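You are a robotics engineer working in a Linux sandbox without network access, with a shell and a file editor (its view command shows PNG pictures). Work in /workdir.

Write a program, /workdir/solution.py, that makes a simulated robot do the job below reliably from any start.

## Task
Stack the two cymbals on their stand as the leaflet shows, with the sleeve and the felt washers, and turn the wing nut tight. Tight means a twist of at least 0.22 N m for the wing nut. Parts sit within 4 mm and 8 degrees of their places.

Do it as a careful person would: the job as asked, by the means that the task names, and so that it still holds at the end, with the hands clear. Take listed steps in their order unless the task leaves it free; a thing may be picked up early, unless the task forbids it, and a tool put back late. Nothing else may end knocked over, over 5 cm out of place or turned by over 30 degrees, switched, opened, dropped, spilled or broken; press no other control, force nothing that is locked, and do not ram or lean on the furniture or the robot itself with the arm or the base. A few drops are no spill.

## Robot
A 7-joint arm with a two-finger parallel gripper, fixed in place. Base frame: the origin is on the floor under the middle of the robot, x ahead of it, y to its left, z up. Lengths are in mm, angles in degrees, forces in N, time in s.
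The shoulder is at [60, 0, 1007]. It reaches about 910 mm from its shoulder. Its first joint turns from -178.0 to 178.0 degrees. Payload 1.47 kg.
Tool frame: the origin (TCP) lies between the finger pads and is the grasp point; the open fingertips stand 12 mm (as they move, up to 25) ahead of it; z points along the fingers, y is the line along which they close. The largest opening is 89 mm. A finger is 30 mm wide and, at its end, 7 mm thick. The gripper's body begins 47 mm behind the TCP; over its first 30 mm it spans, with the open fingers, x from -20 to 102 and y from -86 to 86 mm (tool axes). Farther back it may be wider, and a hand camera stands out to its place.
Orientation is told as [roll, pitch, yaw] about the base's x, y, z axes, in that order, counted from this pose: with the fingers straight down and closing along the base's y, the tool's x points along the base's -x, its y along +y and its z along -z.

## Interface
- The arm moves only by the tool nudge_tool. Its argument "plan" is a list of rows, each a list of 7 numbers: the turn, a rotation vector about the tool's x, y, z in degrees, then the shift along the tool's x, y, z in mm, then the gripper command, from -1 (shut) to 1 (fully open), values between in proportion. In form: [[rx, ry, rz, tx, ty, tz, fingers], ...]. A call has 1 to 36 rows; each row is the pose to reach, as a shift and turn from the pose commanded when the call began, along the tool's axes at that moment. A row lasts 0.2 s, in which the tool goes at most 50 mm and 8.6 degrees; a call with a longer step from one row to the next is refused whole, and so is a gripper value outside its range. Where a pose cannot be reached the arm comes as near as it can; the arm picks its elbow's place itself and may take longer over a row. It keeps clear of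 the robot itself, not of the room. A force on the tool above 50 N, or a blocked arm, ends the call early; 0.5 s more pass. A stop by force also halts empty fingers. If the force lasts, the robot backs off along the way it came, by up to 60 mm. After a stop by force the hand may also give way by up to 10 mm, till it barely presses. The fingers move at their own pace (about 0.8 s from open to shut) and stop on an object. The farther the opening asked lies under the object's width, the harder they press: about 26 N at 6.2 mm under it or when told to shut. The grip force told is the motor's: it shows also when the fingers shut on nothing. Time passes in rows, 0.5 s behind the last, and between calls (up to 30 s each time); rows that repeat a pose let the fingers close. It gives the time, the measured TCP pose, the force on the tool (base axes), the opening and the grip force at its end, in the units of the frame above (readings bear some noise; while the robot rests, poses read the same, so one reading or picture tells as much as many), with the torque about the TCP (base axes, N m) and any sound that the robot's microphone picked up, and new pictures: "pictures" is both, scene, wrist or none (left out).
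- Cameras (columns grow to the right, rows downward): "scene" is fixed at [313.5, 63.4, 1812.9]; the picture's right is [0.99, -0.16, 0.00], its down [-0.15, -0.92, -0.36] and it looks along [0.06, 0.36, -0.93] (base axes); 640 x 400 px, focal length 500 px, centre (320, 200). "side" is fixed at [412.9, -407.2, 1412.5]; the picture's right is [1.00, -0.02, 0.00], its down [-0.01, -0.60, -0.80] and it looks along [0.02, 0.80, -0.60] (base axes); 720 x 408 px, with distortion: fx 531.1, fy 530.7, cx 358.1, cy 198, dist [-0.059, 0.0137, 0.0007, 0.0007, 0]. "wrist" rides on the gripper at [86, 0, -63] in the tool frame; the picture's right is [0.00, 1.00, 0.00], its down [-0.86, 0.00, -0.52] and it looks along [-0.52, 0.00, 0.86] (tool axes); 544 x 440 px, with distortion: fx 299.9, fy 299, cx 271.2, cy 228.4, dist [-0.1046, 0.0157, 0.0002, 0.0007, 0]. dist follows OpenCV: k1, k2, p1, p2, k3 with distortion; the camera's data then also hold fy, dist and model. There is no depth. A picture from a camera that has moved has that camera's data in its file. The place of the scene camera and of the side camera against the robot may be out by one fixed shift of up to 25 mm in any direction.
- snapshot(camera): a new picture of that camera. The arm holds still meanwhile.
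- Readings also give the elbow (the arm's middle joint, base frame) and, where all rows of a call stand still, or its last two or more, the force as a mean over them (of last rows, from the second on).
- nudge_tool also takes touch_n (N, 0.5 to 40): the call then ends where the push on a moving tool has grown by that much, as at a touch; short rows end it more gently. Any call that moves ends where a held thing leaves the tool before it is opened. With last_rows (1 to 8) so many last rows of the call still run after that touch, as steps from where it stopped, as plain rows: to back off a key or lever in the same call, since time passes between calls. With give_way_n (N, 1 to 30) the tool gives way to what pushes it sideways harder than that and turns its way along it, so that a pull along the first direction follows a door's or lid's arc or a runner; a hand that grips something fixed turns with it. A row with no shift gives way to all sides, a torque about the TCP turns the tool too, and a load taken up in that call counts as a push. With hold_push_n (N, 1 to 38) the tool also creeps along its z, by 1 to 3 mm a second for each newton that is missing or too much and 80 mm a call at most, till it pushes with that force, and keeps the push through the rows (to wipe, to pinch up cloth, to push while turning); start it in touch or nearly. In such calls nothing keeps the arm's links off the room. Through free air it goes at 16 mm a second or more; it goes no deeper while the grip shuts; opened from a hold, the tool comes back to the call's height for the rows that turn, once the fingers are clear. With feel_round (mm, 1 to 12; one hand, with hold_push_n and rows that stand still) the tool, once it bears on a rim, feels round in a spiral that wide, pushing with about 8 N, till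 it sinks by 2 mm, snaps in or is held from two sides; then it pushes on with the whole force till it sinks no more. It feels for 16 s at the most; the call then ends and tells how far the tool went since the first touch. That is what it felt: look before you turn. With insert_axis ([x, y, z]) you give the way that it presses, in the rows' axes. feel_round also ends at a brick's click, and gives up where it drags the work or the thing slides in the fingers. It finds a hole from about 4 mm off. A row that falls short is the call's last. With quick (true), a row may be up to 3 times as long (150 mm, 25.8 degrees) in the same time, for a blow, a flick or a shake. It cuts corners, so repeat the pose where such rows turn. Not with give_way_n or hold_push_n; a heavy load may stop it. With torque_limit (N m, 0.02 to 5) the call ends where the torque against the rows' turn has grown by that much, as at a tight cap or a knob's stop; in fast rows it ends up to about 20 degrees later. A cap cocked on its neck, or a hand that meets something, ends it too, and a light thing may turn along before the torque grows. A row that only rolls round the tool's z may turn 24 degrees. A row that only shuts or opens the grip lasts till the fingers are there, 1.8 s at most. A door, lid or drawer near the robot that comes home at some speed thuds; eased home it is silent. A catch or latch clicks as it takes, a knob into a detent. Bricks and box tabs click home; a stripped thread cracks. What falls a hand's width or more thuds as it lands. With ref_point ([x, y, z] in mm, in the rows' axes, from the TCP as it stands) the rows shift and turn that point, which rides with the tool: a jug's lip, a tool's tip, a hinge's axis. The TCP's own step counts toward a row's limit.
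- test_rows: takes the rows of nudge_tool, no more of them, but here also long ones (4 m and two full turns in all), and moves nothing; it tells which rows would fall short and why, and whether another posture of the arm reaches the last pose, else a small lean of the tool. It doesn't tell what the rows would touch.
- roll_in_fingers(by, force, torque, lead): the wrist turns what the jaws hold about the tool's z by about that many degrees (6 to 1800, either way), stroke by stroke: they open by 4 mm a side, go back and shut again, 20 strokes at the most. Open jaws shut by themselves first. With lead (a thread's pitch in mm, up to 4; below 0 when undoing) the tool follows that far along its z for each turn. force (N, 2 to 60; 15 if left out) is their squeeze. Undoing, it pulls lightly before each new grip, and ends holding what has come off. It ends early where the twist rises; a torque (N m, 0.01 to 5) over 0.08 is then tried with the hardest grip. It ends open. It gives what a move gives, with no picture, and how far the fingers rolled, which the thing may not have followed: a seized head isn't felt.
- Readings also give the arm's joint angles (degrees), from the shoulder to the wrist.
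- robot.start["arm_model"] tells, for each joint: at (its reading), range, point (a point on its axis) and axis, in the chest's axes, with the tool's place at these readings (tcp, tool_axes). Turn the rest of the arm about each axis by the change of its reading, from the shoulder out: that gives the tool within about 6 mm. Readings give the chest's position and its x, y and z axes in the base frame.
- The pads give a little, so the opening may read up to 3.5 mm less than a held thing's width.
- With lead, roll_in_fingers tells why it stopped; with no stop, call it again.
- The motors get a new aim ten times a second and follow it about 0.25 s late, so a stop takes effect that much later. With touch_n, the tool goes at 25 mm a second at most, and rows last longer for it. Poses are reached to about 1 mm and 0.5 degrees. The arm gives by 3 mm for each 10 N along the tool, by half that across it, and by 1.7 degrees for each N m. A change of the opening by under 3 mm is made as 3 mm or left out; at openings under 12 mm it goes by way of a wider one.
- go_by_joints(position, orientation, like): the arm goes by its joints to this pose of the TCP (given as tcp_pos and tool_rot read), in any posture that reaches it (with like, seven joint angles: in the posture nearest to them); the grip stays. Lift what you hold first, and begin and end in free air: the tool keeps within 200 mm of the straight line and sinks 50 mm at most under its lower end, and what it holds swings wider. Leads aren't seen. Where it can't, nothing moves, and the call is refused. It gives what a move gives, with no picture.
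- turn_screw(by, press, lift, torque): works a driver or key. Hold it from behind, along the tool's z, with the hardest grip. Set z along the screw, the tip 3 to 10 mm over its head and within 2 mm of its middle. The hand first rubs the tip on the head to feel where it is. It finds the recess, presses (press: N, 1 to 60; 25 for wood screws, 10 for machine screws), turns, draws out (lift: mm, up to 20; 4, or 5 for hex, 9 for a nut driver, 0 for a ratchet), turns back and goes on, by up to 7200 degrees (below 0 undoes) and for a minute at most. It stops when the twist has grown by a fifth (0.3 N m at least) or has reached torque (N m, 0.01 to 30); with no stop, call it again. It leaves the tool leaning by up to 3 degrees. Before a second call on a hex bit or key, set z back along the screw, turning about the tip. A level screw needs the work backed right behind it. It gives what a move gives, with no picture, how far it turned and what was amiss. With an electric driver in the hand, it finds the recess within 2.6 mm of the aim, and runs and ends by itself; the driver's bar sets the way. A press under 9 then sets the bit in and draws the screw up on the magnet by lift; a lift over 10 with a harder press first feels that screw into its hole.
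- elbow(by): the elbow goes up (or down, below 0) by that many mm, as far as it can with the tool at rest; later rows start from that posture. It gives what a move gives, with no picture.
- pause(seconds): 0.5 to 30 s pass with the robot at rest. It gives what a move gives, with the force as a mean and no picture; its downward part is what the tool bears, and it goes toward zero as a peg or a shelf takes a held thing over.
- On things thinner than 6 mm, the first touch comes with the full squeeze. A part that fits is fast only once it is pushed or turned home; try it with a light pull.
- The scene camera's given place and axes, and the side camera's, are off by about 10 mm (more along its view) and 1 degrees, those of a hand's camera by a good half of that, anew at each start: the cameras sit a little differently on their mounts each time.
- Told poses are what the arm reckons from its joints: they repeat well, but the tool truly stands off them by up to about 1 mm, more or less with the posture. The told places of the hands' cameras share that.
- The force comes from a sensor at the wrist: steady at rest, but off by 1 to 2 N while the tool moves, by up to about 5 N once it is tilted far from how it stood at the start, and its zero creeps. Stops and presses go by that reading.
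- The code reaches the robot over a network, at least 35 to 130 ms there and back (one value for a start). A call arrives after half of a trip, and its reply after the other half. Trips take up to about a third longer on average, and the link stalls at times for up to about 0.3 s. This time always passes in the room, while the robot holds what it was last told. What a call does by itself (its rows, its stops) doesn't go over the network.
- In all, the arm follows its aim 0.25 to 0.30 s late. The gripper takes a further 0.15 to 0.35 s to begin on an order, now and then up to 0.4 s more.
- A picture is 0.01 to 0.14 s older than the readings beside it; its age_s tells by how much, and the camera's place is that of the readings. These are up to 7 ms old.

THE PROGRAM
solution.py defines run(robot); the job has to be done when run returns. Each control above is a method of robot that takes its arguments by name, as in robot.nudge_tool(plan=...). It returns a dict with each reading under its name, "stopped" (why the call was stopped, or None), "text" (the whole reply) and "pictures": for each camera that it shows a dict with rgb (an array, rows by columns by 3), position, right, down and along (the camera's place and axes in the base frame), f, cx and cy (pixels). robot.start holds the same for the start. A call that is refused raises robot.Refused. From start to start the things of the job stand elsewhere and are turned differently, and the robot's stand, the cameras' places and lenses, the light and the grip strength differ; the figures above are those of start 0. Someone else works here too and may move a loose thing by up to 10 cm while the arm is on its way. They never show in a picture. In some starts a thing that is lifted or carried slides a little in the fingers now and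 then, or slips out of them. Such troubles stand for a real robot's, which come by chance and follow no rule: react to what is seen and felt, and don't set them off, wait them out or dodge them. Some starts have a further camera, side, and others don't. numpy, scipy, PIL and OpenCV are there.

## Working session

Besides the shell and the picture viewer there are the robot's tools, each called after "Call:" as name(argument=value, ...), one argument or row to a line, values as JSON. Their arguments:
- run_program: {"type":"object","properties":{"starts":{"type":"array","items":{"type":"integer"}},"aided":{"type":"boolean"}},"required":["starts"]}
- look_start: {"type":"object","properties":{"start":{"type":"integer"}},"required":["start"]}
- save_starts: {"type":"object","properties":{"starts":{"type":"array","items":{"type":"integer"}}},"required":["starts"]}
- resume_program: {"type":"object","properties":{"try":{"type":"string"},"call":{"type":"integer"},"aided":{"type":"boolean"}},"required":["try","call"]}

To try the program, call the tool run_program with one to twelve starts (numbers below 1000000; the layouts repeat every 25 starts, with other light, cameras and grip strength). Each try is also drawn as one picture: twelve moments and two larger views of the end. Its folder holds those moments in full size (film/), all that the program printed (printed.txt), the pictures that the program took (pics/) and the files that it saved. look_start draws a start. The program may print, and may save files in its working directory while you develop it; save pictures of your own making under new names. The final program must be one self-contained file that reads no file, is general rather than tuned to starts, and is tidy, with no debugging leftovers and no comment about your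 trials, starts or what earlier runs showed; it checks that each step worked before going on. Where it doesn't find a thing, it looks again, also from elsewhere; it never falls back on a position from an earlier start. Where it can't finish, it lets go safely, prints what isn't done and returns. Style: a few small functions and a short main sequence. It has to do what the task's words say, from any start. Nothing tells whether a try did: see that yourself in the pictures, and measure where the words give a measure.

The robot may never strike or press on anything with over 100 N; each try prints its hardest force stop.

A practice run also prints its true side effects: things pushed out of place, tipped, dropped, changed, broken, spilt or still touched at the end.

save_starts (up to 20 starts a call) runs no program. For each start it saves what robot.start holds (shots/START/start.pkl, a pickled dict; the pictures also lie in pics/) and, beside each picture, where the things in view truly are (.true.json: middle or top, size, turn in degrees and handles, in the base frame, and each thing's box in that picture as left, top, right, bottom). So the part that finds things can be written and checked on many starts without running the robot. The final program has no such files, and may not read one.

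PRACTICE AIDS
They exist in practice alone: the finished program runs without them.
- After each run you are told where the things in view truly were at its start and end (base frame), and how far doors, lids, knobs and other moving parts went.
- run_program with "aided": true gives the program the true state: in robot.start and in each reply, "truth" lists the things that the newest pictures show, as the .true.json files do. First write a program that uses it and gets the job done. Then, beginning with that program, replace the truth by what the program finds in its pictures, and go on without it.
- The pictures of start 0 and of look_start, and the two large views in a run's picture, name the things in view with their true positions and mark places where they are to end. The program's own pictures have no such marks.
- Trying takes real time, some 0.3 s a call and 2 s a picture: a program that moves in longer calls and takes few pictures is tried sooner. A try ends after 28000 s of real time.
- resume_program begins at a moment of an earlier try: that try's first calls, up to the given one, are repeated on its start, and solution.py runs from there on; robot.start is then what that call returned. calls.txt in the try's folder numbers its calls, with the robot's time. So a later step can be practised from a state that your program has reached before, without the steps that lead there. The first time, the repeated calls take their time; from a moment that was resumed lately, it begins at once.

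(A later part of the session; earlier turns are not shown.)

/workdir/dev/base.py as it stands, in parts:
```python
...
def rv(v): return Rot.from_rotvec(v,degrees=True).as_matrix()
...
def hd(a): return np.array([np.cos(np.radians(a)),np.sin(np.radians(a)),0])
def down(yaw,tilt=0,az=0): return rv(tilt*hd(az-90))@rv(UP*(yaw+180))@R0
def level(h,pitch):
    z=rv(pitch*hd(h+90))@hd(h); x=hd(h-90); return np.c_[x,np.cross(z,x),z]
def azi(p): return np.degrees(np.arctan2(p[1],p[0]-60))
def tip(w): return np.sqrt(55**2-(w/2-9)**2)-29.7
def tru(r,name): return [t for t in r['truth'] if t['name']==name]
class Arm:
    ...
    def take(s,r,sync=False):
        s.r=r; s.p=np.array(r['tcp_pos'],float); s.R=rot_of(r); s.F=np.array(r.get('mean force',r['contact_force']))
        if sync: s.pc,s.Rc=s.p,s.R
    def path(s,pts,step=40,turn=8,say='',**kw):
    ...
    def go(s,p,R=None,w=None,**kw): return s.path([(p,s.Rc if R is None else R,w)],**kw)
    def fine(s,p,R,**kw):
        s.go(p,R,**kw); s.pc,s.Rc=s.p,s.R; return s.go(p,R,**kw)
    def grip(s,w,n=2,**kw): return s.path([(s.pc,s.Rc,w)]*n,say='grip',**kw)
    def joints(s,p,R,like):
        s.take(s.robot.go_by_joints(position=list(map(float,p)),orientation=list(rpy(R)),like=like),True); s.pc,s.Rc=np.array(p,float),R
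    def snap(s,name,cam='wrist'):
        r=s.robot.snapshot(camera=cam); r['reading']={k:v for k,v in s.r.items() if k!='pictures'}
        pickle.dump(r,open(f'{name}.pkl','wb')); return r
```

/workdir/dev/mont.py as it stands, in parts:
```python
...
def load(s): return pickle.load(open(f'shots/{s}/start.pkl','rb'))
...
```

Call:
run_program(
  starts=[4],
  aided=true,
)

```text
start 4: the program ran to its end; ended at 33 s after 37 calls; force stops 0; side effects: cy splash is still touched; picture: runs/008_start4/film.png
truly, at the start (base frame, mm): cymbal stand middle [553.0, 239.0, 823.0], turned -29.0 degrees; cymbal sleeve middle [596.0, 67.0, 762.0], turned 88.0 degrees; red felt washer middle [135.0, 433.0, 751.0], turned -98.0 degrees; large cymbal middle [355.0, 488.0, 800.0], turned -43.0 degrees; black felt washer middle [205.0, 563.0, 746.0], turned -39.0 degrees; small cymbal middle [794.0, 63.0, 801.0], turned -46.0 degrees; black felt washer middle [240.0, 331.0, 755.0], turned -81.0 degrees; wing nut middle [679.0, -13.0, 761.0], turned -71.0 degrees; felt board middle [324.0, 455.0, 779.0], turned -43.0 degrees
truly, at the end (base frame, mm): cymbal stand middle [553.0, 239.0, 823.0], turned -29.0 degrees; cymbal sleeve middle [596.0, 67.0, 762.0], turned 88.0 degrees; red felt washer middle [135.0, 433.0, 751.0], turned -98.0 degrees; large cymbal middle [551.0, 236.0, 925.0], turned -59.0 degrees; black felt washer middle [205.0, 563.0, 746.0], turned -39.0 degrees; small cymbal middle [794.0, 63.0, 801.0], turned -46.0 degrees; black felt washer middle [240.0, 332.0, 755.0], turned -81.0 degrees; wing nut middle [679.0, -13.0, 761.0], turned -71.0 degrees; cymbal board middle [755.0, 25.0, 779.0], turned -46.0 degrees;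 felt board middle [324.0, 455.0, 779.0], turned -43.0 degrees; cymbal leaflet middle [781.0, 475.0, 873.0], turned -26.0 degrees
46 -10  -2 123   0  68   0] 
 [347.2 347.2 930. ] err [ 0.4  0.2 -0.5] [-0.2  0.1  0.2] F [-0.4, 1.2, 0.9] M [-0.19, -0.03, -0.1] w 33.9 0.0 J [ 55 -13 -16 150  92  36 -37] 
 [347.7 355.6 824.5] err [ 0.7 -0.4  0.3] [-0.1  0.1  0.2] F [-0.3, 1.4, 0.5] M [-0.16, -0.02, -0.09] w 33.9 0.2 J [ 54   8 -16 147 112  45 -60] 
 [348.2 363.9 819.1] err [-0.4  0.4  0.5] [-0.2  0.1  0.2] F [-0.3, 1.2, 0.3] M [-0.1, -0.03, -0.1] w 33.9 0.0 J [ 54   9 -16 146 114  45 -61] 
 [348.2 363.9 819.1] err [ 0.1 -0.6 -0.5] [ 0.2 -0.  -0. ] F [0.1, 1.0, 0.3] M [-0.1, 0.01, -0.04] w 33.9 0.1 J [ 54  10 -16 146 115  46 -62] 
 [350.  397.4 797.3] err [ 0.4 -0.1  0.3] [ 0.2 -0.  -0. ] F [0.0, 0.9, 0.5] M [-0.11, 0.0, -0.05] w 33.9 0.1 J [ 56  17 -13 141 120  46 -64] 
 [349.6 390.6 827.1] err [ 0.7 -0.4 -0.4] [ 0.3 -0.2 -0. ] F [-0.1, 1.9, 0.4] M [-0.13, 0.0, -0.11] w 14.4 0.3 J [ 46  22 -14 146 124  78 -77] 
[{'name': 'large cymbal', 'centre': [355.0, 486.0, 804.0], 'size': [200.0, 200.0, 22.0], 'yaw': -42.0, 'tilt': 15, 'foot_top_z': [757.0, 852.0]}]
 [349.6 390.1 820.8] err [ 0.7 -0.4  1.1] [ 0.8 -0.2 -0. ] F [-0.3, 0.9, 3.0] M [0.17, -0.02, -0.12] w 2.3 24.4 J [ 46  24 -14 146 124  79 -78] 
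grip [349.6 390.1 820.8] err [ 0.6 -0.4  0.8] [ 0.9 -0.2 -0. ] F [-0.2, 1.3, 3.3] M [0.21, -0.02, -0.14] w 2.3 24.7 J [ 46  24 -14 146 124  79 -78] 
[{'name': 'large cymbal', 'centre': [355.0, 486.0, 804.0], 'size': [200.0, 200.0, 22.0], 'yaw': -42.0, 'tilt': 16, 'foot_top_z': [755.0, 853.0]}]
 [349.6 390.1 845.8] err [ 0.4 -0.8 -0.4] [-0.1 -0.1 -0. ] F [-0.3, 1.6, -1.4] M [-0.33, 0.01, -0.14] w 2.3 24.9 J [ 47  18 -15 147 123  75 -75] 
[{'name': 'large cymbal', 'centre': [354.0, 485.0, 825.0], 'size': [200.0, 200.0, 22.0], 'yaw': -42.0, 'tilt': 18, 'foot_top_z': [770.0, 879.0]}]
 [349.6 390.1 970.8] err [-0.6 -0.7 -0.6] [-0.1 -0.2 -0.2] F [-0.4, 2.0, -1.7] M [-0.23, 0.01, -0.17] w 2.3 24.9 J [ 45  -1 -14 152 120  74 -65] 
grip [349.6 390.1 970.8] err [-0.4 -0.6 -0.8] [-0.1 -0.2 -0.2] F [-0.4, 1.7, -1.5] M [-0.28, 0.02, -0.17] w 2.3 25.3 J [ 45  -1 -14 152 121  74 -66] 
[{'name': 'large cymbal', 'centre': [354.0, 487.0, 966.0], 'size': [200.0, 200.0, 22.0], 'yaw': -43.0, 'tilt': 8, 'foot_top_z': [935.0, 997.0]}]
 [520.2 144.5 930. ] err [-0.4 -1.1 -1.4] [0.2 0.  0. ] F [-0.5, 1.9, -1.3] M [-0.3, 0.11, -0.28] w 2.3 25.1 J [ 22  21 -36 137 102  98 -63] 
[{'name': 'large cymbal', 'centre': [551.0, 236.0, 925.0], 'size': [200.0, 200.0, 22.0], 'yaw': -59.0, 'tilt': 8, 'foot_top_z': [895.0, 956.0]}]
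```

```bash
cd /workdir; cat runs/008_start4/printed.txt | cut -c1-200
```

```text
grip [ 362.9  290.9 1000. ] err [-0.3  0.1 -0.2] [ 0.1 -0.1  0.2] F [0.2, 0.0, -0.7] M [0.0, 0.02, 0.0] w 88.9 0.1 J [ 46 -11  -2 123   0  68   0] 
grip [ 362.9  290.9 1000. ] err [-0.2  0.2 -0.2] [ 0.1 -0.1  0.2] F [0.1, 0.1, -0.8] M [-0.01, 0.01, 0.0] w 88.9 0.1 J [ 46 -11  -2 123   0  68   0] 
grip [ 362.9  290.9 1000. ] err [-0.2  0.2 -0.2] [ 0.1 -0.1  0.2] F [0.2, 0.2, -0.8] M [-0.03, 0.02, 0.0] w 88.9 0.1 J [ 46 -11  -2 123   0  68   0] 
 [ 363.2  290.9 1000. ] err [-0.5  0.2 -0.2] [ 0.1 -0.1  0.2] F [0.2, 0.1, -0.8] M [-0.02, 0.03, 0.0] w 88.9 0.1 J [ 46 -11  -2 123   0  68   0] 
 [ 363.5  290.9 1000. ] err [ 0.3  0.1 -0.1] [ 0.1 -0.1  0.2] F [-0.1, -0.2, -0.7] M [0.04, -0.01, 0.0] w 88.9 0.1 J [ 46 -11  -2 123   0  68   0] 
 [ 363.8  290.9 1000. ] err [-0.1  0.1 -0.1] [ 0.1 -0.1  0.2] F [-0.1, -0.2, -0.6] M [0.04, -0.02, 0.0] w 88.9 0.1 J [ 46 -11  -2 123   0  68   0] 
 [ 364.1  290.9 1000. ] err [-0.4  0.1 -0.1] [ 0.1 -0.1  0.2] F [-0.1, -0.2, -0.6] M [0.03, -0.01, 0.0] w 88.9 0.1 J [ 46 -11  -2 123   0  68   0] 
 [ 364.4  290.9 1000. ] err [-0.  -0.1  0. ] [ 0.1 -0.1  0.2] F [0.1, 0.1, -0.5] M [-0.01, 0.01, 0.0] w 88.9 0.0 J [ 46 -10  -2 123   0  68   0] 
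 [ 364.7  290.9 1000. ] err [-0.3 -0.1  0. ] [ 0.1 -0.1  0.2] F [0.0, 0.2, -0.5] M [-0.02, 0.01, 0.0] w 88.9 0.1 J [ 46 -10  -2 123   0  68   0] 
 [ 364.7  295.9 1000. ] err [-0.3 -0.1 -0.1] [-0.  -0.1  0.2] F [0.1, 0.0, -0.7] M [0.0, 0.01, 0.0] w 88.9 0.1 J [ 46 -10  -2 122   0  68   0] 
 [ 364.7  290.9 1000. ] err [-0.2  0.1  0.1] [ 0.1 -0.1  0.2] F [0.5, -0.3, -0.6] M [0.05, 0.07, 0.0] w 88.9 0.1 J [ 46 -10  -2 123   0  68   0] 
 [ 364.7  295.9 1000. ] err [-0.4 -0.2  0.2] [-0.  -0.1  0.2] F [0.1, 0.0, -0.6] M [-0.01, 0.01, 0.0] w 88.9 0.0 J [ 46 -10  -1 122   0  68   0] 
 [ 364.7  290.9 1000. ] err [-0.1  0.4  0.2] [ 0.1 -0.1  0.2] F [0.0, 0.4, -0.3] M [-0.07, 0.01, 0.0] w 88.9 0.0 J [ 46 -10  -2 123   0  68   0] 
 [347.2 347.2 930. ] err [ 0.4  0.2 -0.5] [-0.2  0.1  0.2] F [-0.4, 1.2, 0.9] M [-0.19, -0.03, -0.1] w 33.9 0.0 J [ 55 -13 -16 150  92  36 -37] 
 [347.7 355.6 824.5] err [ 0.7 -0.4  0.3] [-0.1  0.1  0.2] F [-0.3, 1.4, 0.5] M [-0.16, -0.02, -0.09] w 33.9 0.2 J [ 54   8 -16 147 112  45 -60] 
 [348.2 363.9 819.1] err [-0.4  0.4  0.5] [-0.2  0.1  0.2] F [-0.3, 1.2, 0.3] M [-0.1, -0.03, -0.1] w 33.9 0.0 J [ 54   9 -16 146 114  45 -61] 
 [348.2 363.9 819.1] err [ 0.1 -0.6 -0.5] [ 0.2 -0.  -0. ] F [0.1, 1.0, 0.3] M [-0.1, 0.01, -0.04] w 33.9 0.1 J [ 54  10 -16 146 115  46 -62] 
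 [350.  397.4 797.3] err [ 0.4 -0.1  0.3] [ 0.2 -0.  -0. ] F [0.0, 0.9, 0.5] M [-0.11, 0.0, -0.05] w 33.9 0.1 J [ 56  17 -13 141 120  46 -64] 
 [349.6 390.6 827.1] err [ 0.7 -0.4 -0.4] [ 0.3 -0.2 -0. ] F [-0.1, 1.9, 0.4] M [-0.13, 0.0, -0.11] w 14.4 0.3 J [ 46  22 -14 146 124  78 -77] 
[{'name': 'large cymbal', 'centre': [355.0, 486.0, 804.0], 'size': [200.0, 200.0, 22.0], 'yaw': -42.0, 'tilt': 15, 'foot_top_z': [757.0, 852.0]}]
 [349.6 390.1 820.8] err [ 0.7 -0.4  1.1] [ 0.8 -0.2 -0. ] F [-0.3, 0.9, 3.0] M [0.17, -0.02, -0.12] w 2.3 24.4 J [ 46  24 -14 146 124  79 -78] 
grip [349.6 390.1 820.8] err [ 0.6 -0.4  0.8] [ 0.9 -0.2 -0. ] F [-0.2, 1.3, 3.3] M [0.21, -0.02, -0.14] w 2.3 24.7 J [ 46  24 -14 146 124  79 -78] 
[{'name': 'large cymbal', 'centre': [355.0, 486.0, 804.0], 'size': [200.0, 200.0, 22.0], 'yaw': -42.0, 'tilt': 16, 'foot_top_z': [755.0, 853.0]}]
 [349.6 390.1 845.8] err [ 0.4 -0.8 -0.4] [-0.1 -0.1 -0. ] F [-0.3, 1.6, -1.4] M [-0.33, 0.01, -0.14] w 2.3 24.9 J [ 47  18 -15 147 123  75 -75] 
[{'name': 'large cymbal', 'centre': [354.0, 485.0, 825.0], 'size': [200.0, 200.0, 22.0], 'yaw': -42.0, 'tilt': 18, 'foot_top_z': [770.0, 879.0]}]
 [349.6 390.1 970.8] err [-0.6 -0.7 -0.6] [-0.1 -0.2 -0.2] F [-0.4, 2.0, -1.7] M [-0.23, 0.01, -0.17] w 2.3 24.9 J [ 45  -1 -14 152 120  74 -65] 
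grip [349.6 390.1 970.8] err [-0.4 -0.6 -0.8] [-0.1 -0.2 -0.2] F [-0.4, 1.7, -1.5] M [-0.28, 0.02, -0.17] w 2.3 25.3 J [ 45  -1 -14 152 121  74 -66] 
[{'name': 'large cymbal', 'centre': [354.0, 487.0, 966.0], 'size': [200.0, 200.0, 22.0], 'yaw': -43.0, 'tilt': 8, 'foot_top_z': [935.0, 997.0]}]
 [520.2 144.5 930. ] err [-0.4 -1.1 -1.4] [0.2 0.  0. ] F [-0.5, 1.9, -1.3] M [-0.3, 0.11, -0.28] w 2.3 25.1 J [ 22  21 -36 137 102  98 -63] 
[{'name': 'large cymbal', 'centre': [551.0, 236.0, 925.0], 'size': [200.0, 200.0, 22.0], 'yaw': -59.0, 'tilt': 8, 'foot_top_z': [895.0, 956.0]}]
```

```bash
cd /workdir; cat > dev/show.py <<'E'
import pickle,cv2,numpy as np,sys
d=sys.argv[1].rstrip('/')+'/'; cols=int(sys.argv[2]); ims=[]
for n in sys.argv[3:]:
    if n.endswith('.png'): im=cv2.imread(d+n)
    else: im=list(pickle.load(open(d+n+'.pkl','rb'))['pictures'].values())[0]['rgb'][:,:,::-1]
    im=(255*(im/255.)**.8).astype('u1'); im=cv2.resize(im,(int(im.shape[1]*440/im.shape[0]),440)); w=im.shape[1]
    im=np.ascontiguousarray(im[:,(w-544)//2:(w-544)//2+544]); cv2.putText(im,n,(5,18),0,.6,(0,255,0),2); ims.append(im)
while len(ims)%cols: ims.append(np.zeros_like(ims[0]))
cv2.imwrite('/workdir/dev/v.png',np.vstack([np.hstack(ims[i:i+cols]) for i in range(0,len(ims),cols)]))
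E
python3 dev/show.py runs/008_start4 3 a b2 c2 d g g2
```

```text
(no output)
```

View /workdir/dev/v.png

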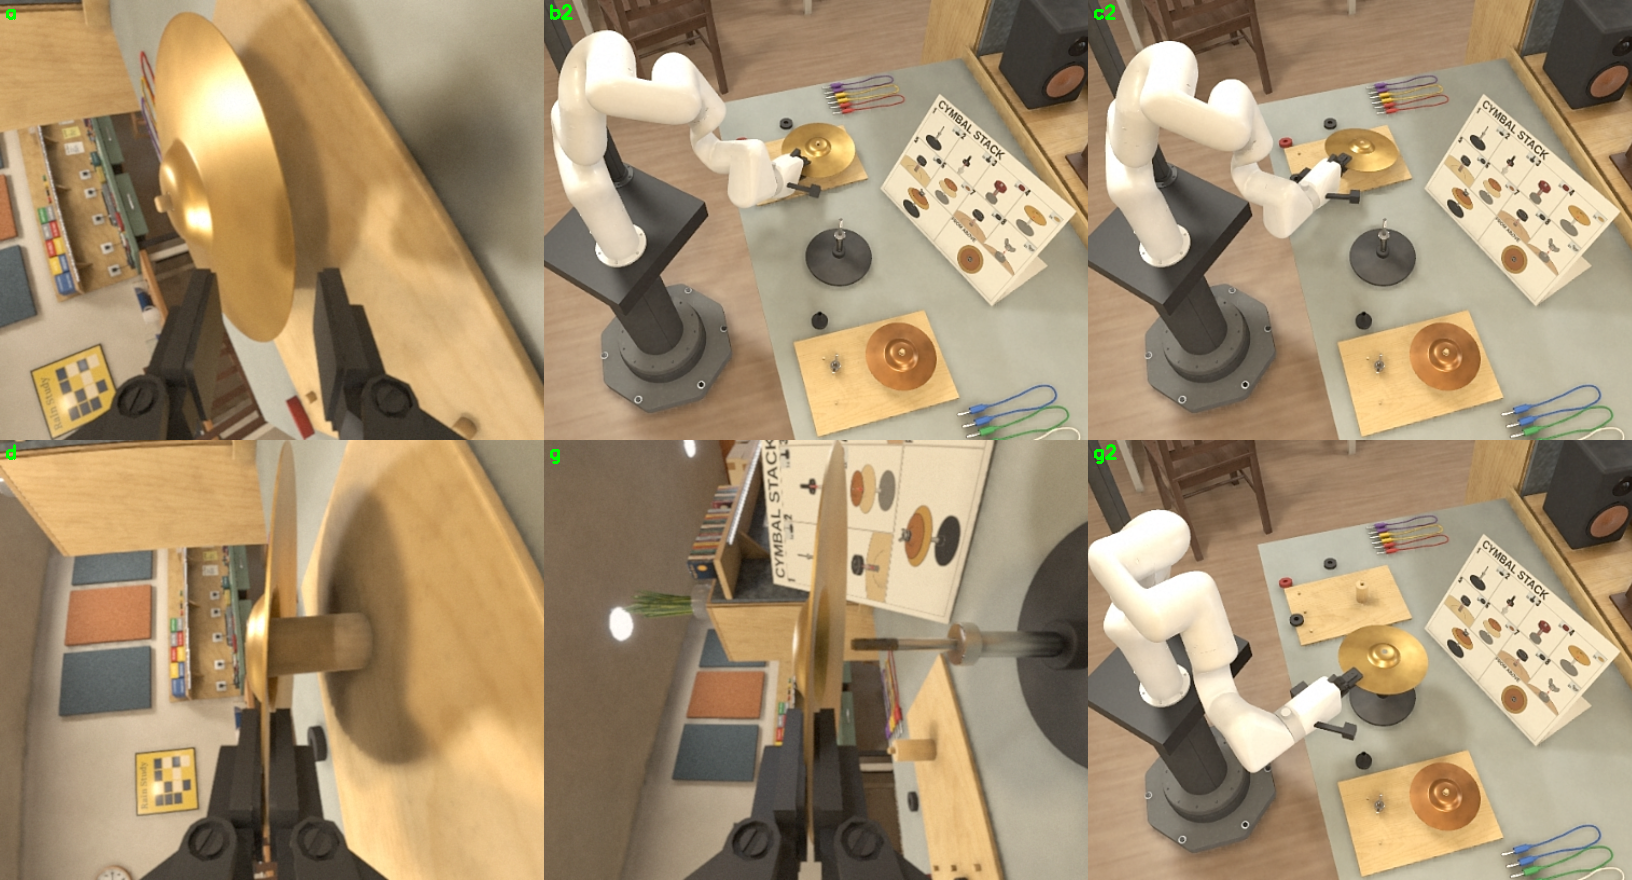

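```bash
cd /workdir; cat > dev/explore1.py <<'E'
def rim_pose(c,rad,drop,h,theta,phi,w,depth=28,piv=14):
    T=rv(theta*hd(h+90)); pivot=c+piv*hd(h)
    rim=pivot+T@(-(rad+piv)*hd(h)-drop*UP); R=level(h,phi)
    return rim+R@[0,-w/2,depth-tip(w)],R,w
def find(a,name,near=None):
    L=tru(a.r,name); L.sort(key=lambda t:0 if near is None else np.linalg.norm(t['centre']-near))
    return L[0]
def rel(a,name):
    t=find(a,name,a.p); print('   ',name,t['centre'],t['tilt'],t['yaw'],'in hand',np.round(a.R.T@(t['centre']-a.p),1),'stand',find(a,'cymbal stand')['centre'],find(a,'cymbal stand')['yaw'])
def small(a,S,name,c,foot,gw,gz,seat,yaw=None):
    R=down(azi(c) if yaw is None else yaw); p=np.r_[c[:2],foot+gz+tip(gw)]
    a.go(p+UP*200,R,gw+16); a.go(p+UP*15); a.go(p,step=3,touch_n=4); a.grip(gw-7,3); rel(a,name); a.go(p+UP*210); a.snap(name[:3]+'0'); rel(a,name)
    R=down(azi(S)); off=gz+tip(gw); top=np.r_[S[:2],907+off]
    a.go(top+UP*25,R); a.go(top+UP*4); a.snap(name[:3]+'1'); rel(a,name)
    if seat is None: return
    for k in range(3):
        r=a.go(np.r_[S[:2] if k==0 else a.p[:2],seat+off-2],step=3,touch_n=3); rel(a,name)
        if a.p[2]-off<seat+1.5: break
        r=a.grip(a.w,2,hold_push_n=5,feel_round=4); print(r['text'][-400:])
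    a.grip(gw+10,2); a.go(a.pc+UP*110); a.snap(name[:3]+'2'); rel(a,name)
def cymbal(a,S,name,rad,drop,seat):
    c=np.r_[find(a,name)['centre'][:2],810]; h=azi(c)+28
    p,R,w=rim_pose(c,rad,drop,h,0,33,34); p=p+R[:,1]*5
    a.go(np.r_[p[:2],1000]-R[:,2]*50,R,34); a.go(p-R[:,2]*50); a.go(p,step=5,touch_n=4)
    a.path([rim_pose(c,rad,drop,h,16*k,33-25*k,34-20*k) for k in np.linspace(0,1,7)])
    p,R,_=rim_pose(c,rad,drop,h,16,8,2); a.go(p,R,0); a.grip(0,3); rel(a,name)
    a.go(p+UP*25,step=5); a.go(p+UP*150,level(h,-4)); rel(a,name); h=azi(S)+45
    P=lambda z,th,w=2: rim_pose(np.r_[S[:2],z],rad,drop,h,th,th-8,w,piv=0)[:2]
    a.go(*P(950,4)); a.snap(name[:3]+'1'); rel(a,name)
    a.go(*P(912,4)); a.go(*P(895,4),step=3,touch_n=2.5); rel(a,name)
    a.go(*P(seat+1,12),step=3,touch_n=2.5); rel(a,name); a.snap(name[:3]+'2')
    a.grip(14,2); rel(a,name); a.go(a.pc-hd(h)*45-UP*6,step=4); a.snap(name[:3]+'3'); rel(a,name)
    a.go(a.pc+UP*150); a.go(np.r_[S[:2],1020]-hd(azi(S))*80,down(azi(S)))
def run(robot):
    a=Arm(robot); C=lambda t:np.array(t['centre'])
    T=robot.start['truth']; S=C(find(a,'cymbal stand')); az=azi(S)
    a.joints(np.r_[60,0,1000]+420*hd(az),down(az),[az,0,0,90,0,90,0])
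    get=lambda n:[t for t in T if t['name']==n]
    t=get('cymbal sleeve')[0]; small(a,S,t['name'],C(t),t['foot_top_z'][0],11.4,18,842)
    t=get('red felt washer')[0]; small(a,S,t['name'],C(t),t['foot_top_z'][0],38,2,852)
    a.snap('x','scene'); cymbal(a,S,'large cymbal',100,21,864)
    t=get('black felt washer')[0]; small(a,S,t['name'],C(t),t['foot_top_z'][0],38,2,866)
    a.snap('x','scene'); cymbal(a,S,'small cymbal',75,18,878)
    t=get('black felt washer')[1]; small(a,S,t['name'],C(t),t['foot_top_z'][0],38,2,880)
    t=get('wing nut')[0]; y=azi(C(t)); y+=(t['yaw']-y+90)%180-90; small(a,S,t['name'],C(t),t['foot_top_z'][0],21,2,None,y)
E
cat dev/base.py dev/explore1.py > solution.py
```

```text
(no output)
```

Call:
run_program(
  starts=[20],
  aided=true,
)

```text
start 20: the program ran to its end; ended at 232 s after 115 calls; force stops 0; side effects: cy nut is still touched; picture: runs/009_start20/film.png
truly, at the start (base frame, mm): cymbal stand middle [503.0, 364.0, 823.0], turned -41.0 degrees; cymbal sleeve middle [670.0, 97.0, 771.0], turned 86.0 degrees; red felt washer middle [257.0, 370.0, 746.0], turned 175.0 degrees; large cymbal middle [288.0, 595.0, 800.0], turned -48.0 degrees; black felt washer middle [139.0, 495.0, 755.0], turned -135.0 degrees; small cymbal middle [768.0, 181.0, 801.0], turned -42.0 degrees; black felt washer middle [236.0, 473.0, 755.0], turned 67.0 degrees; wing nut middle [746.0, 83.0, 761.0], turned -70.0 degrees; felt board middle [255.0, 565.0, 779.0], turned -48.0 degrees
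truly, at the end (base frame, mm): cymbal stand middle [503.0, 364.0, 823.0], turned -41.0 degrees; cymbal sleeve middle [503.0, 363.0, 867.0], turned 103.0 degrees; red felt washer middle [502.0, 363.0, 861.0], turned 143.0 degrees; large cymbal middle [503.0, 364.0, 858.0], turned -61.0 degrees; black felt washer middle [503.0, 363.0, 875.0], turned 175.0 degrees; small cymbal middle [503.0, 363.0, 873.0], turned -1.0 degrees; black felt washer middle [503.0, 363.0, 889.0], turned 35.0 degrees; wing nut middle [498.0, 359.0, 917.0], turned 40.0 degrees; cymbal leaflet middle [729.0, 605.0, 873.0], turned -35.0 degrees; cymbal board middle [731.0, 141.0, 779.0], turned -42.0 degrees; felt board middle [255.0, 565.0, 779.0], turned -48.0 degrees
.5 5.7 J [ 14  26  30  96 -14  62   9] stopped in row 2: the held thing left the tool; the commande
7
joint angles: [14.3, 25.8, 29.8, 96.3, -14.0, 62.2, 8.7]
elbow: [217.2, 67.0, 1251.1]
joints allow a turn about the tool's z of: [180.0, -210.0]
the tool went since the first touch: [1.1, -1.3, -0.2]
chest position: [-0.2, -0.0, 1006.9]
chest axes: [[1.0, 0.0, 0.0001], [0.0, 1.0, 0.0], [-0.0001, 0.0, 1.0]]
stopped in row 2: the held thing left the tool; the commanded pose is now the measured one
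 [503.4 362.1 904.4] err [0.1 0.4 3.3] [0.1 0.1 0.2] F [-0.3, 1.3, 2.3] M [-0.01, -0.02, 0.0] w 30.5 0.0 J [ 14  26  30  96 -14  62   8] stopped in row 1: the force on the tool changed by as much a
    black felt washer [503.0, 363.0, 889.0] 0 34.0 in hand [ 0.1 -0.6 18.7] stand [503.0, 364.0, 823.0] -41.0
grip [503.5 362.5 907.7] err [ 1.1 -1.5  0. ] [-0.   0.  -0.5] F [0.2, -0.2, -0.2] M [0.04, 0.03, -0.01] w 48.1 0.0 J [ 14  26  30  96 -14  62   9] 
 [ 503.5  362.5 1017.7] err [ 0.3 -1.2 -0.6] [ 0.1 -0.1 -0.5] F [0.3, 0.0, -0.2] M [-0.01, 0.04, 0.0] w 48.1 0.0 J [ 15  22  31  83 -11  78   7] 
    black felt washer [503.0, 363.0, 889.0] 0 35.0 in hand [  1.4  -1.4 128.1] stand [503.0, 364.0, 823.0] -41.0
 [746.   83.  976.3] err [-2.1 -3.3  0.2] [-0.2 -0.3 -0.5] F [0.1, 0.0, -0.9] M [-0.01, 0.03, 0.0] w 36.7 0.0 J [ 6 62  4 19 -4 98 78] 
 [746.   83.  791.3] err [-0.6 -3.5  1.5] [-0.2 -0.2 -0.4] F [0.2, 0.2, 0.4] M [-0.03, 0.01, 0.0] w 37.3 0.0 J [ 5 56  3 61 -3 63 78] 
 [746.   83.  776.3] err [-1.  -3.5  0.7] [-0.3 -0.1 -0.4] F [0.4, -0.2, -0.1] M [0.02, 0.05, 0.0] w 36.7 0.0 J [ 5 58  3 61 -3 61 78] 
grip [746.   83.  776.3] err [-0.9 -3.5  0.6] [-0.3 -0.1 -0.4] F [0.4, -0.2, 0.1] M [0.03, 0.06, -0.01] w 20.8 18.6 J [ 5 58  3 61 -3 61 78] 
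    wing nut [744.0, 83.0, 761.0] 0 -70.0 in hand [-3.7 -0.1 15.9] stand [503.0, 364.0, 823.0] -41.0
 [746.   83.  986.3] err [ -2.4  -3.3 -10.3] [-0.2 -0.2 -0.4] F [0.4, 0.0, -1.0] M [0.0, 0.05, 0.01] w 20.8 19.1 J [ 6 59  2 26 -2 95 78] 
    wing nut [743.0, 83.0, 960.0] 0 -70.0 in hand [-3.4 -0.5 16. ] stand [503.0, 364.0, 823.0] -41.0
 [503.  364.  959.3] err [  0.   -1.6 -11.1] [-0.  -0.3 -0.8] F [0.2, 0.0, -0.7] M [0.01, 0.02, 0.0] w 20.8 18.4 J [ 17  22  26  94 -11  67   8] 
 [503.  364.  938.3] err [-0.3 -0.9 -7.3] [ 0.1 -0.4 -0.2] F [-1.4, -0.4, 6.3] M [-0.01, 0.03, 0.0] w 20.8 18.8 J [ 17  23  26  95 -11  64   8] 
    wing nut [498.0, 359.0, 917.0] 16 40.0 in hand [-6.3  0.2 14. ] stand [503.0, 364.0, 823.0] -41.0
```

```bash
cd /workdir; cat runs/009_start20/printed.txt | sed -e 's/ J \[[^]]*\]//' -e 's/ M \[[^]]*\]//' | grep -E "stopped|in hand|^grip|feel|felt|Err" | cut -c1-150 | head -90
```

```text
grip [670.   97.  792.2] err [-0.1 -0.3  0.2] [-0.2 -0.2  0.1] F [0.0, 0.0, 0.1] w 10.8 18.3 
    cymbal sleeve [670.0, 97.0, 771.0] 0 85.0 in hand [ 0.1 -0.4 21.4] stand [503.0, 364.0, 823.0] -41.0
    cymbal sleeve [670.0, 98.0, 981.0] 0 85.0 in hand [ 0.1 -0.3 21.8] stand [503.0, 364.0, 823.0] -41.0
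    cymbal sleeve [503.0, 364.0, 933.0] 0 115.0 in hand [ 0.   0.2 21.3] stand [503.0, 364.0, 823.0] -41.0
 [503.  364.  883.2] err [-0.1  0.1  5.1] [ 0.1 -0.  -0. ] F [-0.2, -0.3, 0.7] w 10.8 18.1 stopped in row 24: the force on the tool changed by as much
    cymbal sleeve [503.0, 364.0, 867.0] 0 115.0 in hand [-0.   0.2 21.3] stand [503.0, 364.0, 823.0] -41.0
grip [502.9 364.1 888.3] err [-0.5 -1.   0. ] [ 0.5 -0.4  0.3] F [0.2, 0.1, 0.8] w 10.8 18.6 stopped in row 2: it sank and bears again, or is held fro
stopped in row 2: it sank and bears again, or is held from two sides; the commanded pose is now the measured one
 [502.4 363.1 883.2] err [0. 0. 5.] [0. 0. 0.] F [0.4, 0.3, 0.4] w 10.8 17.7 stopped in row 2: the force on the tool changed by as much a
    cymbal sleeve [503.0, 363.0, 867.0] 0 114.0 in hand [ 0.1  0.5 21.2] stand [503.0, 364.0, 823.0] -41.0
grip [502.4 363.1 888.2] err [ 0.3  0.7 -0.1] [-0.2  0.1 -0.2] F [-0.4, -0.3, -0.1] w 10.8 17.2 stopped in row 2: it sank and bears again, or is held 
stopped in row 2: it sank and bears again, or is held from two sides; the commanded pose is now the measured one
 [502.7 363.8 883.2] err [ 0.2 -0.1  4.9] [ 0.1 -0.1 -0. ] F [-0.2, -0.1, 0.4] w 10.8 18.0 stopped in row 2: the force on the tool changed by as much 
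    cymbal sleeve [503.0, 364.0, 867.0] 0 111.0 in hand [ 0.  -0.1 21.1] stand [503.0, 364.0, 823.0] -41.0
grip [502.9 363.7 888.1] err [-0.7 -0.7  0.2] [ 0.5 -0.6  0.2] F [0.0, -0.6, 0.8] w 10.5 17.9 stopped in row 2: it sank and bears again, or is held fr
stopped in row 2: it sank and bears again, or is held from two sides; the commanded pose is now the measured one
grip [502.2 363.  888.3] err [0. 0. 0.] [0. 0. 0.] F [0.1, -0.2, -0.1] w 21.9 0.0 
    cymbal sleeve [502.0, 363.0, 867.0] 0 111.0 in hand [ -2.8  -0.3 130.6] stand [503.0, 364.0, 823.0] -41.0
grip [257.  370.  766.4] err [-0.8  0.2  1.2] [-0.1  0.3 -0.2] F [0.0, -0.1, 0.4] w 33.2 4.7 
    red felt washer [256.0, 370.0, 746.0] 0 174.0 in hand [-0.2 -0.  21.6] stand [503.0, 364.0, 823.0] -41.0
    red felt washer [257.0, 370.0, 955.0] 0 174.0 in hand [ 0.2  0.1 21.6] stand [503.0, 364.0, 823.0] -41.0
    red felt washer [502.0, 363.0, 916.0] 0 151.0 in hand [-0.5 -0.3 21.5] stand [503.0, 364.0, 823.0] -41.0
 [503.  364.  876.4] err [0.4 0.  5.8] [ 0.1 -0.  -0.1] F [0.0, -0.3, 0.9] w 33.2 4.9 stopped in row 21: the force on the tool changed by as much 
    red felt washer [503.0, 364.0, 861.0] 0 151.0 in hand [-0.3 -0.2 21.2] stand [503.0, 364.0, 823.0] -41.0
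grip [503.4 364.  882.2] err [-3.8 -1.7 -2.4] [-0.9 -0.3 -0.3] F [0.7, 0.1, 1.1] w 32.7 3.3 stopped in row 2: the held thing left the tool; the comman
stopped in row 2: the held thing left the tool; the commanded pose is now the measured one
 [499.6 362.3 876.4] err [ 0.1 -0.1  3.4] [ 0.1  0.1 -0. ] F [-0.1, -0.4, 0.9] w 32.7 4.2 stopped in row 2: the force on the tool changed by as much a
    red felt washer [501.0, 363.0, 861.0] 0 143.0 in hand [ 1.6 -0.  18.8] stand [503.0, 364.0, 823.0] -41.0
grip [499.7 362.2 879.8] err [ 0.   0.  -0.1] [ 0.1 -0.1 -0. ] F [0.1, -0.1, 0.0] w 47.5 0.1 
    red felt washer [501.0, 363.0, 861.0] 0 143.0 in hand [  1.9  -0.6 129.3] stand [503.0, 364.0, 823.0] -41.0
grip [300.  497.8 821.8] err [ 0.3  0.2 -0.7] [-0.  -0.  -0.3] F [-0.1, -0.9, 0.0] w 2.4 20.9 
    large cymbal [288.0, 593.0, 804.0] 16 -47.0 in hand [-1.1  3.6 97.2] stand [503.0, 364.0, 823.0] -41.0
    large cymbal [286.0, 594.0, 975.0] 4 -48.0 in hand [-1.1  3.  97.2] stand [503.0, 364.0, 823.0] -41.0
    large cymbal [502.0, 364.0, 940.0] 4 -60.0 in hand [-1.   3.9 97.8] stand [503.0, 364.0, 823.0] -41.0
    large cymbal [502.0, 363.0, 885.0] 4 -60.0 in hand [-1.4  3.9 97.1] stand [503.0, 364.0, 823.0] -41.0
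 [493.4 265.6 866. ] err [0.4 0.5 2.4] [ 1.1 -0.3 -0.1] F [0.2, -0.2, -0.6] w 2.4 20.9 stopped in row 6: the force on the tool changed by as much a
    large cymbal [502.0, 363.0, 861.0] 10 -60.0 in hand [-1.5  2.5 97.5] stand [503.0, 364.0, 823.0] -41.0
grip [493.8 266.1 868.4] err [-0.1  0.1  0. ] [0. 0. 0.] F [-0.1, -0.2, -0.4] w 14.0 0.2 
    large cymbal [502.0, 363.0, 860.0] 7 -60.0 in hand [-1.4  3.5 97.4] stand [503.0, 364.0, 823.0] -41.0
    large cymbal [502.0, 364.0, 858.0] 0 -61.0 in hand [ -1.3  -3.3 143.6] stand [503.0, 364.0, 823.0] -41.0
 [139.  495.  775.4] err [-1.5  0.   3.6] [ 0.1 -0.  -0. ] F [-0.3, 0.0, 0.8] w 54.0 0.0 stopped in row 5: the force on the tool changed by as much a
grip [137.5 495.  779. ] err [1.4 0.  1.7] [ 0.1 -0.  -0. ] F [1.7, -0.2, 3.0] w 33.5 4.8 
    black felt washer [139.0, 495.0, 755.0] 0 -136.0 in hand [-0.1  0.1 25.7] stand [503.0, 364.0, 823.0] -41.0
    black felt washer [140.0, 494.0, 959.0] 0 -136.0 in hand [-0.3 -0.1 25.9] stand [503.0, 364.0, 823.0] -41.0
    black felt washer [504.0, 364.0, 911.0] 0 -178.0 in hand [-0.6 -0.2 25.7] stand [503.0, 364.0, 823.0] -41.0
 [503.  364.  890.4] err [ 1.4  0.5 10.4] [-0.2 -0.   0.1] F [-0.3, 0.0, 0.3] w 33.2 4.6 stopped in row 14: the force on the tool changed by as much 
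    black felt washer [504.0, 364.0, 875.0] 0 -178.0 in hand [-0.6  0.  25.8] stand [503.0, 364.0, 823.0] -41.0
grip [504.4 364.5 900.8] err [-0.5  1.5 -5.8] [-0.  -0.3 -0.1] F [0.2, -0.1, 0.9] w 33.2 5.0 stopped in row 2: it sank and bears again, or is held fro
stopped in row 2: it sank and bears again, or is held from two sides; the commanded pose is now the measured one
 [503.9 366.  890.4] err [ 0.  -0.1  4.6] [0. 0. 0.] F [-0.2, -0.4, 0.6] w 33.2 4.7 stopped in row 2: the force on the tool changed by as much a
    black felt washer [502.0, 365.0, 875.0] 0 -178.0 in hand [-2.1 -0.7 20. ] stand [503.0, 364.0, 823.0] -41.0
grip [503.9 365.9 895. ] err [-1.7 -1.3 -1.1] [-0.2 -0.3 -0.3] F [0.8, -0.4, 1.4] w 32.7 3.0 stopped in row 2: the held thing left the tool; the comma
stopped in row 2: the held thing left the tool; the commanded pose is now the measured one
 [502.2 364.6 890.4] err [0.1 0.4 3.2] [0.1 0.1 0. ] F [0.3, -0.9, 2.4] w 32.7 4.3 stopped in row 2: the force on the tool changed by as much a
    black felt washer [502.0, 365.0, 875.0] 0 175.0 in hand [-0.3 -0.4 18.6] stand [503.0, 364.0, 823.0] -41.0
grip [502.3 365.  893.6] err [ 0.   0.1 -1.1] [0. 0. 0.] F [0.1, 0.0, -0.2] w 47.5 0.1 
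    black felt washer [502.0, 364.0, 875.0] 0 175.0 in hand [ -1.2  -0.2 128.5] stand [503.0, 364.0, 823.0] -41.0
grip [714.  131.8 817.8] err [-0.1 -0.2 -0.7] [-0.2 -0.1  0.1] F [0.2, 0.0, 0.0] w 2.4 21.4 
    small cymbal [767.0, 181.0, 806.0] 16 -42.0 in hand [-0.7  0.8 73.4] stand [503.0, 364.0, 823.0] -41.0
    small cymbal [767.0, 182.0, 971.0] 4 -42.0 in hand [-0.6  1.8 73.9] stand [503.0, 364.0, 823.0] -41.0
    small cymbal [501.0, 365.0, 941.0] 4 0.0 in hand [-1.   1.1 73.8] stand [503.0, 364.0, 823.0] -41.0
    small cymbal [502.0, 365.0, 886.0] 4 0.0 in hand [-0.8  1.7 74. ] stand [503.0, 364.0, 823.0] -41.0
 [495.8 290.6 877.8] err [0.3 1.4 3.3] [ 4.5 -0.5  0.1] F [0.2, -0.1, 0.6] w 2.4 20.8 stopped in row 2: the force on the tool changed by as much a
    small cymbal [503.0, 365.0, 881.0] 7 0.0 in hand [-0.1  0.7 73.3] stand [503.0, 364.0, 823.0] -41.0
grip [496.1 292.  881.1] err [-0.3 -0.7 -0.2] [-0.3  0.1 -0.1] F [-0.2, -0.3, -0.3] w 14.0 0.1 
    small cymbal [503.0, 364.0, 880.0] 12 0.0 in hand [ 0.1  1.2 73.1] stand [503.0, 364.0, 823.0] -41.0
    small cymbal [503.0, 363.0, 873.0] 0 0.0 in hand [1.000e-01 2.300e+00 1.174e+02] stand [503.0, 364.0, 823.0] -41.0
grip [236.  473.  775.4] err [-0.5 -1.1 -1.5] [-0.4  0.1 -0.1] F [0.0, -0.2, 0.3] w 33.2 4.4 
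    black felt washer [236.0, 473.0, 755.0] 0 67.0 in hand [ 1.3  0.1 18.9] stand [503.0, 364.0, 823.0] -41.0
    black felt washer [236.0, 474.0, 965.0] 0 67.0 in hand [ 0.8  0.2 18.5] stand [503.0, 364.0, 823.0] -41.0
    black felt washer [503.0, 364.0, 918.0] 0 37.0 in hand [ 1.3 -0.1 18.7] stand [503.0, 364.0, 823.0] -41.0
 [503.  364.  904.4] err [0.4 0.  9. ] [-0.6 -0.2 -0. ] F [0.0, -0.1, 0.3] w 33.2 4.8 stopped in row 10: the force on the tool changed by as much 
    black felt washer [504.0, 365.0, 895.0] 1 37.0 in hand [ 1.2 -0.6 18.4] stand [503.0, 364.0, 823.0] -41.0
grip [503.4 364.  913.4] err [ 0.  -1.9 -6.1] [0.3 0.7 0.3] F [-1.6, 1.8, 2.5] w 33.5 5.7 stopped in row 2: the held thing left the tool; the commande
stopped in row 2: the held thing left the tool; the commanded pose is now the measured one
 [503.4 362.1 904.4] err [0.1 0.4 3.3] [0.1 0.1 0.2] F [-0.3, 1.3, 2.3] w 30.5 0.0 stopped in row 1: the force on the tool changed by as much a
    black felt washer [503.0, 363.0, 889.0] 0 34.0 in hand [ 0.1 -0.6 18.7] stand [503.0, 364.0, 823.0] -41.0
grip [503.5 362.5 907.7] err [ 1.1 -1.5  0. ] [-0.   0.  -0.5] F [0.2, -0.2, -0.2] w 48.1 0.0 
    black felt washer [503.0, 363.0, 889.0] 0 35.0 in hand [  1.4  -1.4 128.1] stand [503.0, 364.0, 823.0] -41.0
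grip [746.   83.  776.3] err [-0.9 -3.5  0.6] [-0.3 -0.1 -0.4] F [0.4, -0.2, 0.1] w 20.8 18.6 
    wing nut [744.0, 83.0, 761.0] 0 -70.0 in hand [-3.7 -0.1 15.9] stand [503.0, 364.0, 823.0] -41.0
    wing nut [743.0, 83.0, 960.0] 0 -70.0 in hand [-3.4 -0.5 16. ] stand [503.0, 364.0, 823.0] -41.0
    wing nut [498.0, 359.0, 917.0] 16 40.0 in hand [-6.3  0.2 14. ] stand [503.0, 364.0, 823.0] -41.0
```

```bash
cd /workdir; tail -14 runs/009_start20/calls.txt; cat > dev/explore2.py <<'E'
def find(a,name,near=None):
    L=tru(a.r,name); L.sort(key=lambda t:0 if near is None else np.linalg.norm(t['centre']-near))
    return L[0]
def rel(a,name):
    t=find(a,name,a.p); print('   ',name,t['centre'],t['tilt'],t['yaw'],'in hand',np.round(a.R.T@(t['centre']-a.p),1),'stand',find(a,'cymbal stand')['centre'],find(a,'cymbal stand')['yaw'])
def run(robot):
    a=Arm(robot); S=np.array([503,364,0.]); c=np.array([746,83,749.]); name='wing nut'
    R=down(-70); p=c+UP*(2+tip(21))
    a.go([640,80,960],R,36); a.snap('s'); r=a.go(p+UP*260); print(r['text']); a.take(r,True); a.fine(p+UP*80,R); a.snap('n0'); a.go(p+UP*15); a.go(p,step=3,touch_n=4); a.grip(12,3); a.snap('n1'); a.go(p+UP*100)
    a.go([640,80,960]); az=azi(S); R=down(az+150); off=2+tip(21)
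    a.go(S+UP*(907+off+25),down(az+40)); a.fine(S+UP*(907+off+4),R); a.snap('n2'); rel(a,name)
    a.go(a.pc-UP*10,step=1,touch_n=3); rel(a,name)
    for k in range(3):
        r=robot.nudge_tool(plan=[[0,0,20*i,0,0,0,12/44.45-1] for i in range(1,6)],hold_push_n=5,torque_limit=.3); a.take(r,True); print(r['text'].replace('\n',';')[:600]); rel(a,name)
    a.go(a.pc+UP*2,step=1); a.grip(12); a.go(a.pc-UP*2); a.grip(70); a.snap('n3'); rel(a,name)
E
cat dev/base.py dev/explore2.py > solution.py
```

```text
102 211.2 s nudge_tool
103 212.3 s nudge_tool
104 213.9 s nudge_tool
105 215.2 s nudge_tool
106 215.4 s snapshot
107 219.2 s nudge_tool
108 221.0 s nudge_tool
109 222.7 s nudge_tool
110 225.1 s nudge_tool
111 227.0 s nudge_tool
112 227.1 s snapshot
113 230.6 s nudge_tool
114 231.5 s nudge_tool
115 231.6 s snapshot
```

Call:
resume_program(
  try="runs/009_start20",
  call=105,
  aided=true,
)

```text
start 20: the program ran to its end; ended at 255 s after 25 calls; force stops 0; side effects: none; picture: runs/010_start20/film.png
truly, at the start (base frame, mm): cymbal stand middle [503.0, 364.0, 823.0], turned -41.0 degrees; cymbal sleeve middle [670.0, 97.0, 771.0], turned 86.0 degrees; red felt washer middle [257.0, 370.0, 746.0], turned 175.0 degrees; large cymbal middle [288.0, 595.0, 800.0], turned -48.0 degrees; black felt washer middle [139.0, 495.0, 755.0], turned -135.0 degrees; small cymbal middle [768.0, 181.0, 801.0], turned -42.0 degrees; black felt washer middle [236.0, 473.0, 755.0], turned 67.0 degrees; wing nut middle [746.0, 83.0, 761.0], turned -70.0 degrees; felt board middle [255.0, 565.0, 779.0], turned -48.0 degrees
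truly, at the end (base frame, mm): cymbal stand middle [503.0, 364.0, 823.0], turned -41.0 degrees; cymbal sleeve middle [503.0, 363.0, 867.0], turned 103.0 degrees; red felt washer middle [502.0, 363.0, 861.0], turned 143.0 degrees; large cymbal middle [503.0, 364.0, 858.0], turned -61.0 degrees; black felt washer middle [503.0, 363.0, 875.0], turned 175.0 degrees; small cymbal middle [503.0, 363.0, 873.0], turned -1.0 degrees; black felt washer middle [503.0, 363.0, 889.0], turned 35.0 degrees; wing nut middle [503.0, 364.0, 913.0], turned -111.0 degrees; cymbal leaflet middle [729.0, 605.0, 873.0], turned -35.0 degrees; cymbal board middle [731.0, 141.0, 779.0], turned -42.0 degrees; felt board middle [255.0, 565.0, 779.0], turned -48.0 degrees
, -0.01, -0.01] w 20.8 21.4 J [  -4   33   55   94  -28   69 -132] stopped in row 10: the force on the tool changed by as much 
    wing nut [503.0, 364.0, 914.0] 0 -171.0 in hand [-0.4  0.3 16.3] stand [503.0, 364.0, 823.0] -41.0
time_s: 245.8;tcp_pos: [503.1, 364.0, 929.9];tool_rot: [-0.1, 0.2, -90.9];contact_force: [-1.0, -1.4, 4.9];moment: [-0.06, 0.09, 0.03];gripper_width: 20.8;grasp_force: 21.5;joint angles: [9.2, 25.7, 36.5, 94.6, -16.3, 65.2, -39.2];elbow: [218.0, 57.2, 1253.0];joints allow a turn about the tool's z of: [230.0, -160.0];chest position: [-0.2, -0.1, 1006.9];chest axes: [[1.0, 0.0, 0.0001], [0.0, 1.0, 0.0001], [-0.0001, -0.0001, 1.0]]
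    wing nut [503.0, 364.0, 914.0] 0 89.0 in hand [-0.1 -0.1 15.9] stand [503.0, 364.0, 823.0] -41.0
time_s: 247.5;tcp_pos: [503.3, 363.3, 929.8];tool_rot: [0.0, 0.2, 169.2];contact_force: [0.3, -0.8, 3.7];moment: [-0.09, 0.04, 0.03];gripper_width: 20.8;grasp_force: 21.2;joint angles: [22.7, 22.6, 19.8, 95.1, -8.5, 63.7, 55.7];elbow: [198.8, 77.1, 1259.0];joints allow a turn about the tool's z of: [130.0, -260.0];chest position: [-0.1, -0.1, 1006.9];chest axes: [[1.0, 0.0, 0.0001], [0.0, 1.0, 0.0001], [-0.0001, -0.0001, 1.0]]
    wing nut [503.0, 364.0, 913.0] 0 -11.0 in hand [-0.5 -0.6 16.8] stand [503.0, 364.0, 823.0] -41.0
time_s: 249.2;tcp_pos: [502.8, 363.0, 929.3];tool_rot: [-0.1, -0.1, 69.3];contact_force: [0.0, -1.0, 3.9];moment: [-0.06, 0.1, 0.03];gripper_width: 20.8;grasp_force: 21.4;joint angles: [35.2, 21.4, 4.9, 95.4, -2.0, 63.2, 151.4];elbow: [185.1, 93.0, 1260.9];joints allow a turn about the tool's z of: [30.0, -360.0];chest position: [-0.2, -0.1, 1006.9];chest axes: [[1.0, 0.0, 0.0001], [0.0, 1.0, 0.0001], [-0.0001, -0.0001, 1.0]]
    wing nut [503.0, 364.0, 913.0] 0 -111.0 in hand [-1.   0.2 16.3] stand [503.0, 364.0, 823.0] -41.0
 [502.8 363.  931.3] err [ 0.  0. -2.] [0.  0.1 0. ] F [-1.0, -0.9, 2.8] M [-0.03, 0.06, 0.0] w 20.8 22.0 J [ 35  21   5  95  -2  63 151] 
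grip [502.8 363.  931.3] err [ 0.  0. -2.] [0.  0.1 0. ] F [-1.0, -0.8, 2.7] M [-0.04, 0.06, 0.0] w 20.8 21.0 J [ 35  21   5  95  -2  63 151] 
 [502.8 363.  929.3] err [0. 0. 0.] [0.  0.1 0. ] F [-1.6, -1.4, 4.2] M [-0.04, 0.09, 0.0] w 20.8 21.4 J [ 35  21   5  95  -2  63 151] 
grip [502.8 363.  929.3] err [ 0.  -0.1  0. ] [0.  0.1 0. ] F [0.0, -0.2, -0.1] M [0.02, -0.01, -0.01] w 70.5 0.1 J [ 35  21   5  95  -2  63 151] 
    wing nut [503.0, 364.0, 913.0] 0 -111.0 in hand [-1.1  0.2 16.3] stand [503.0, 364.0, 823.0] -41.0
```

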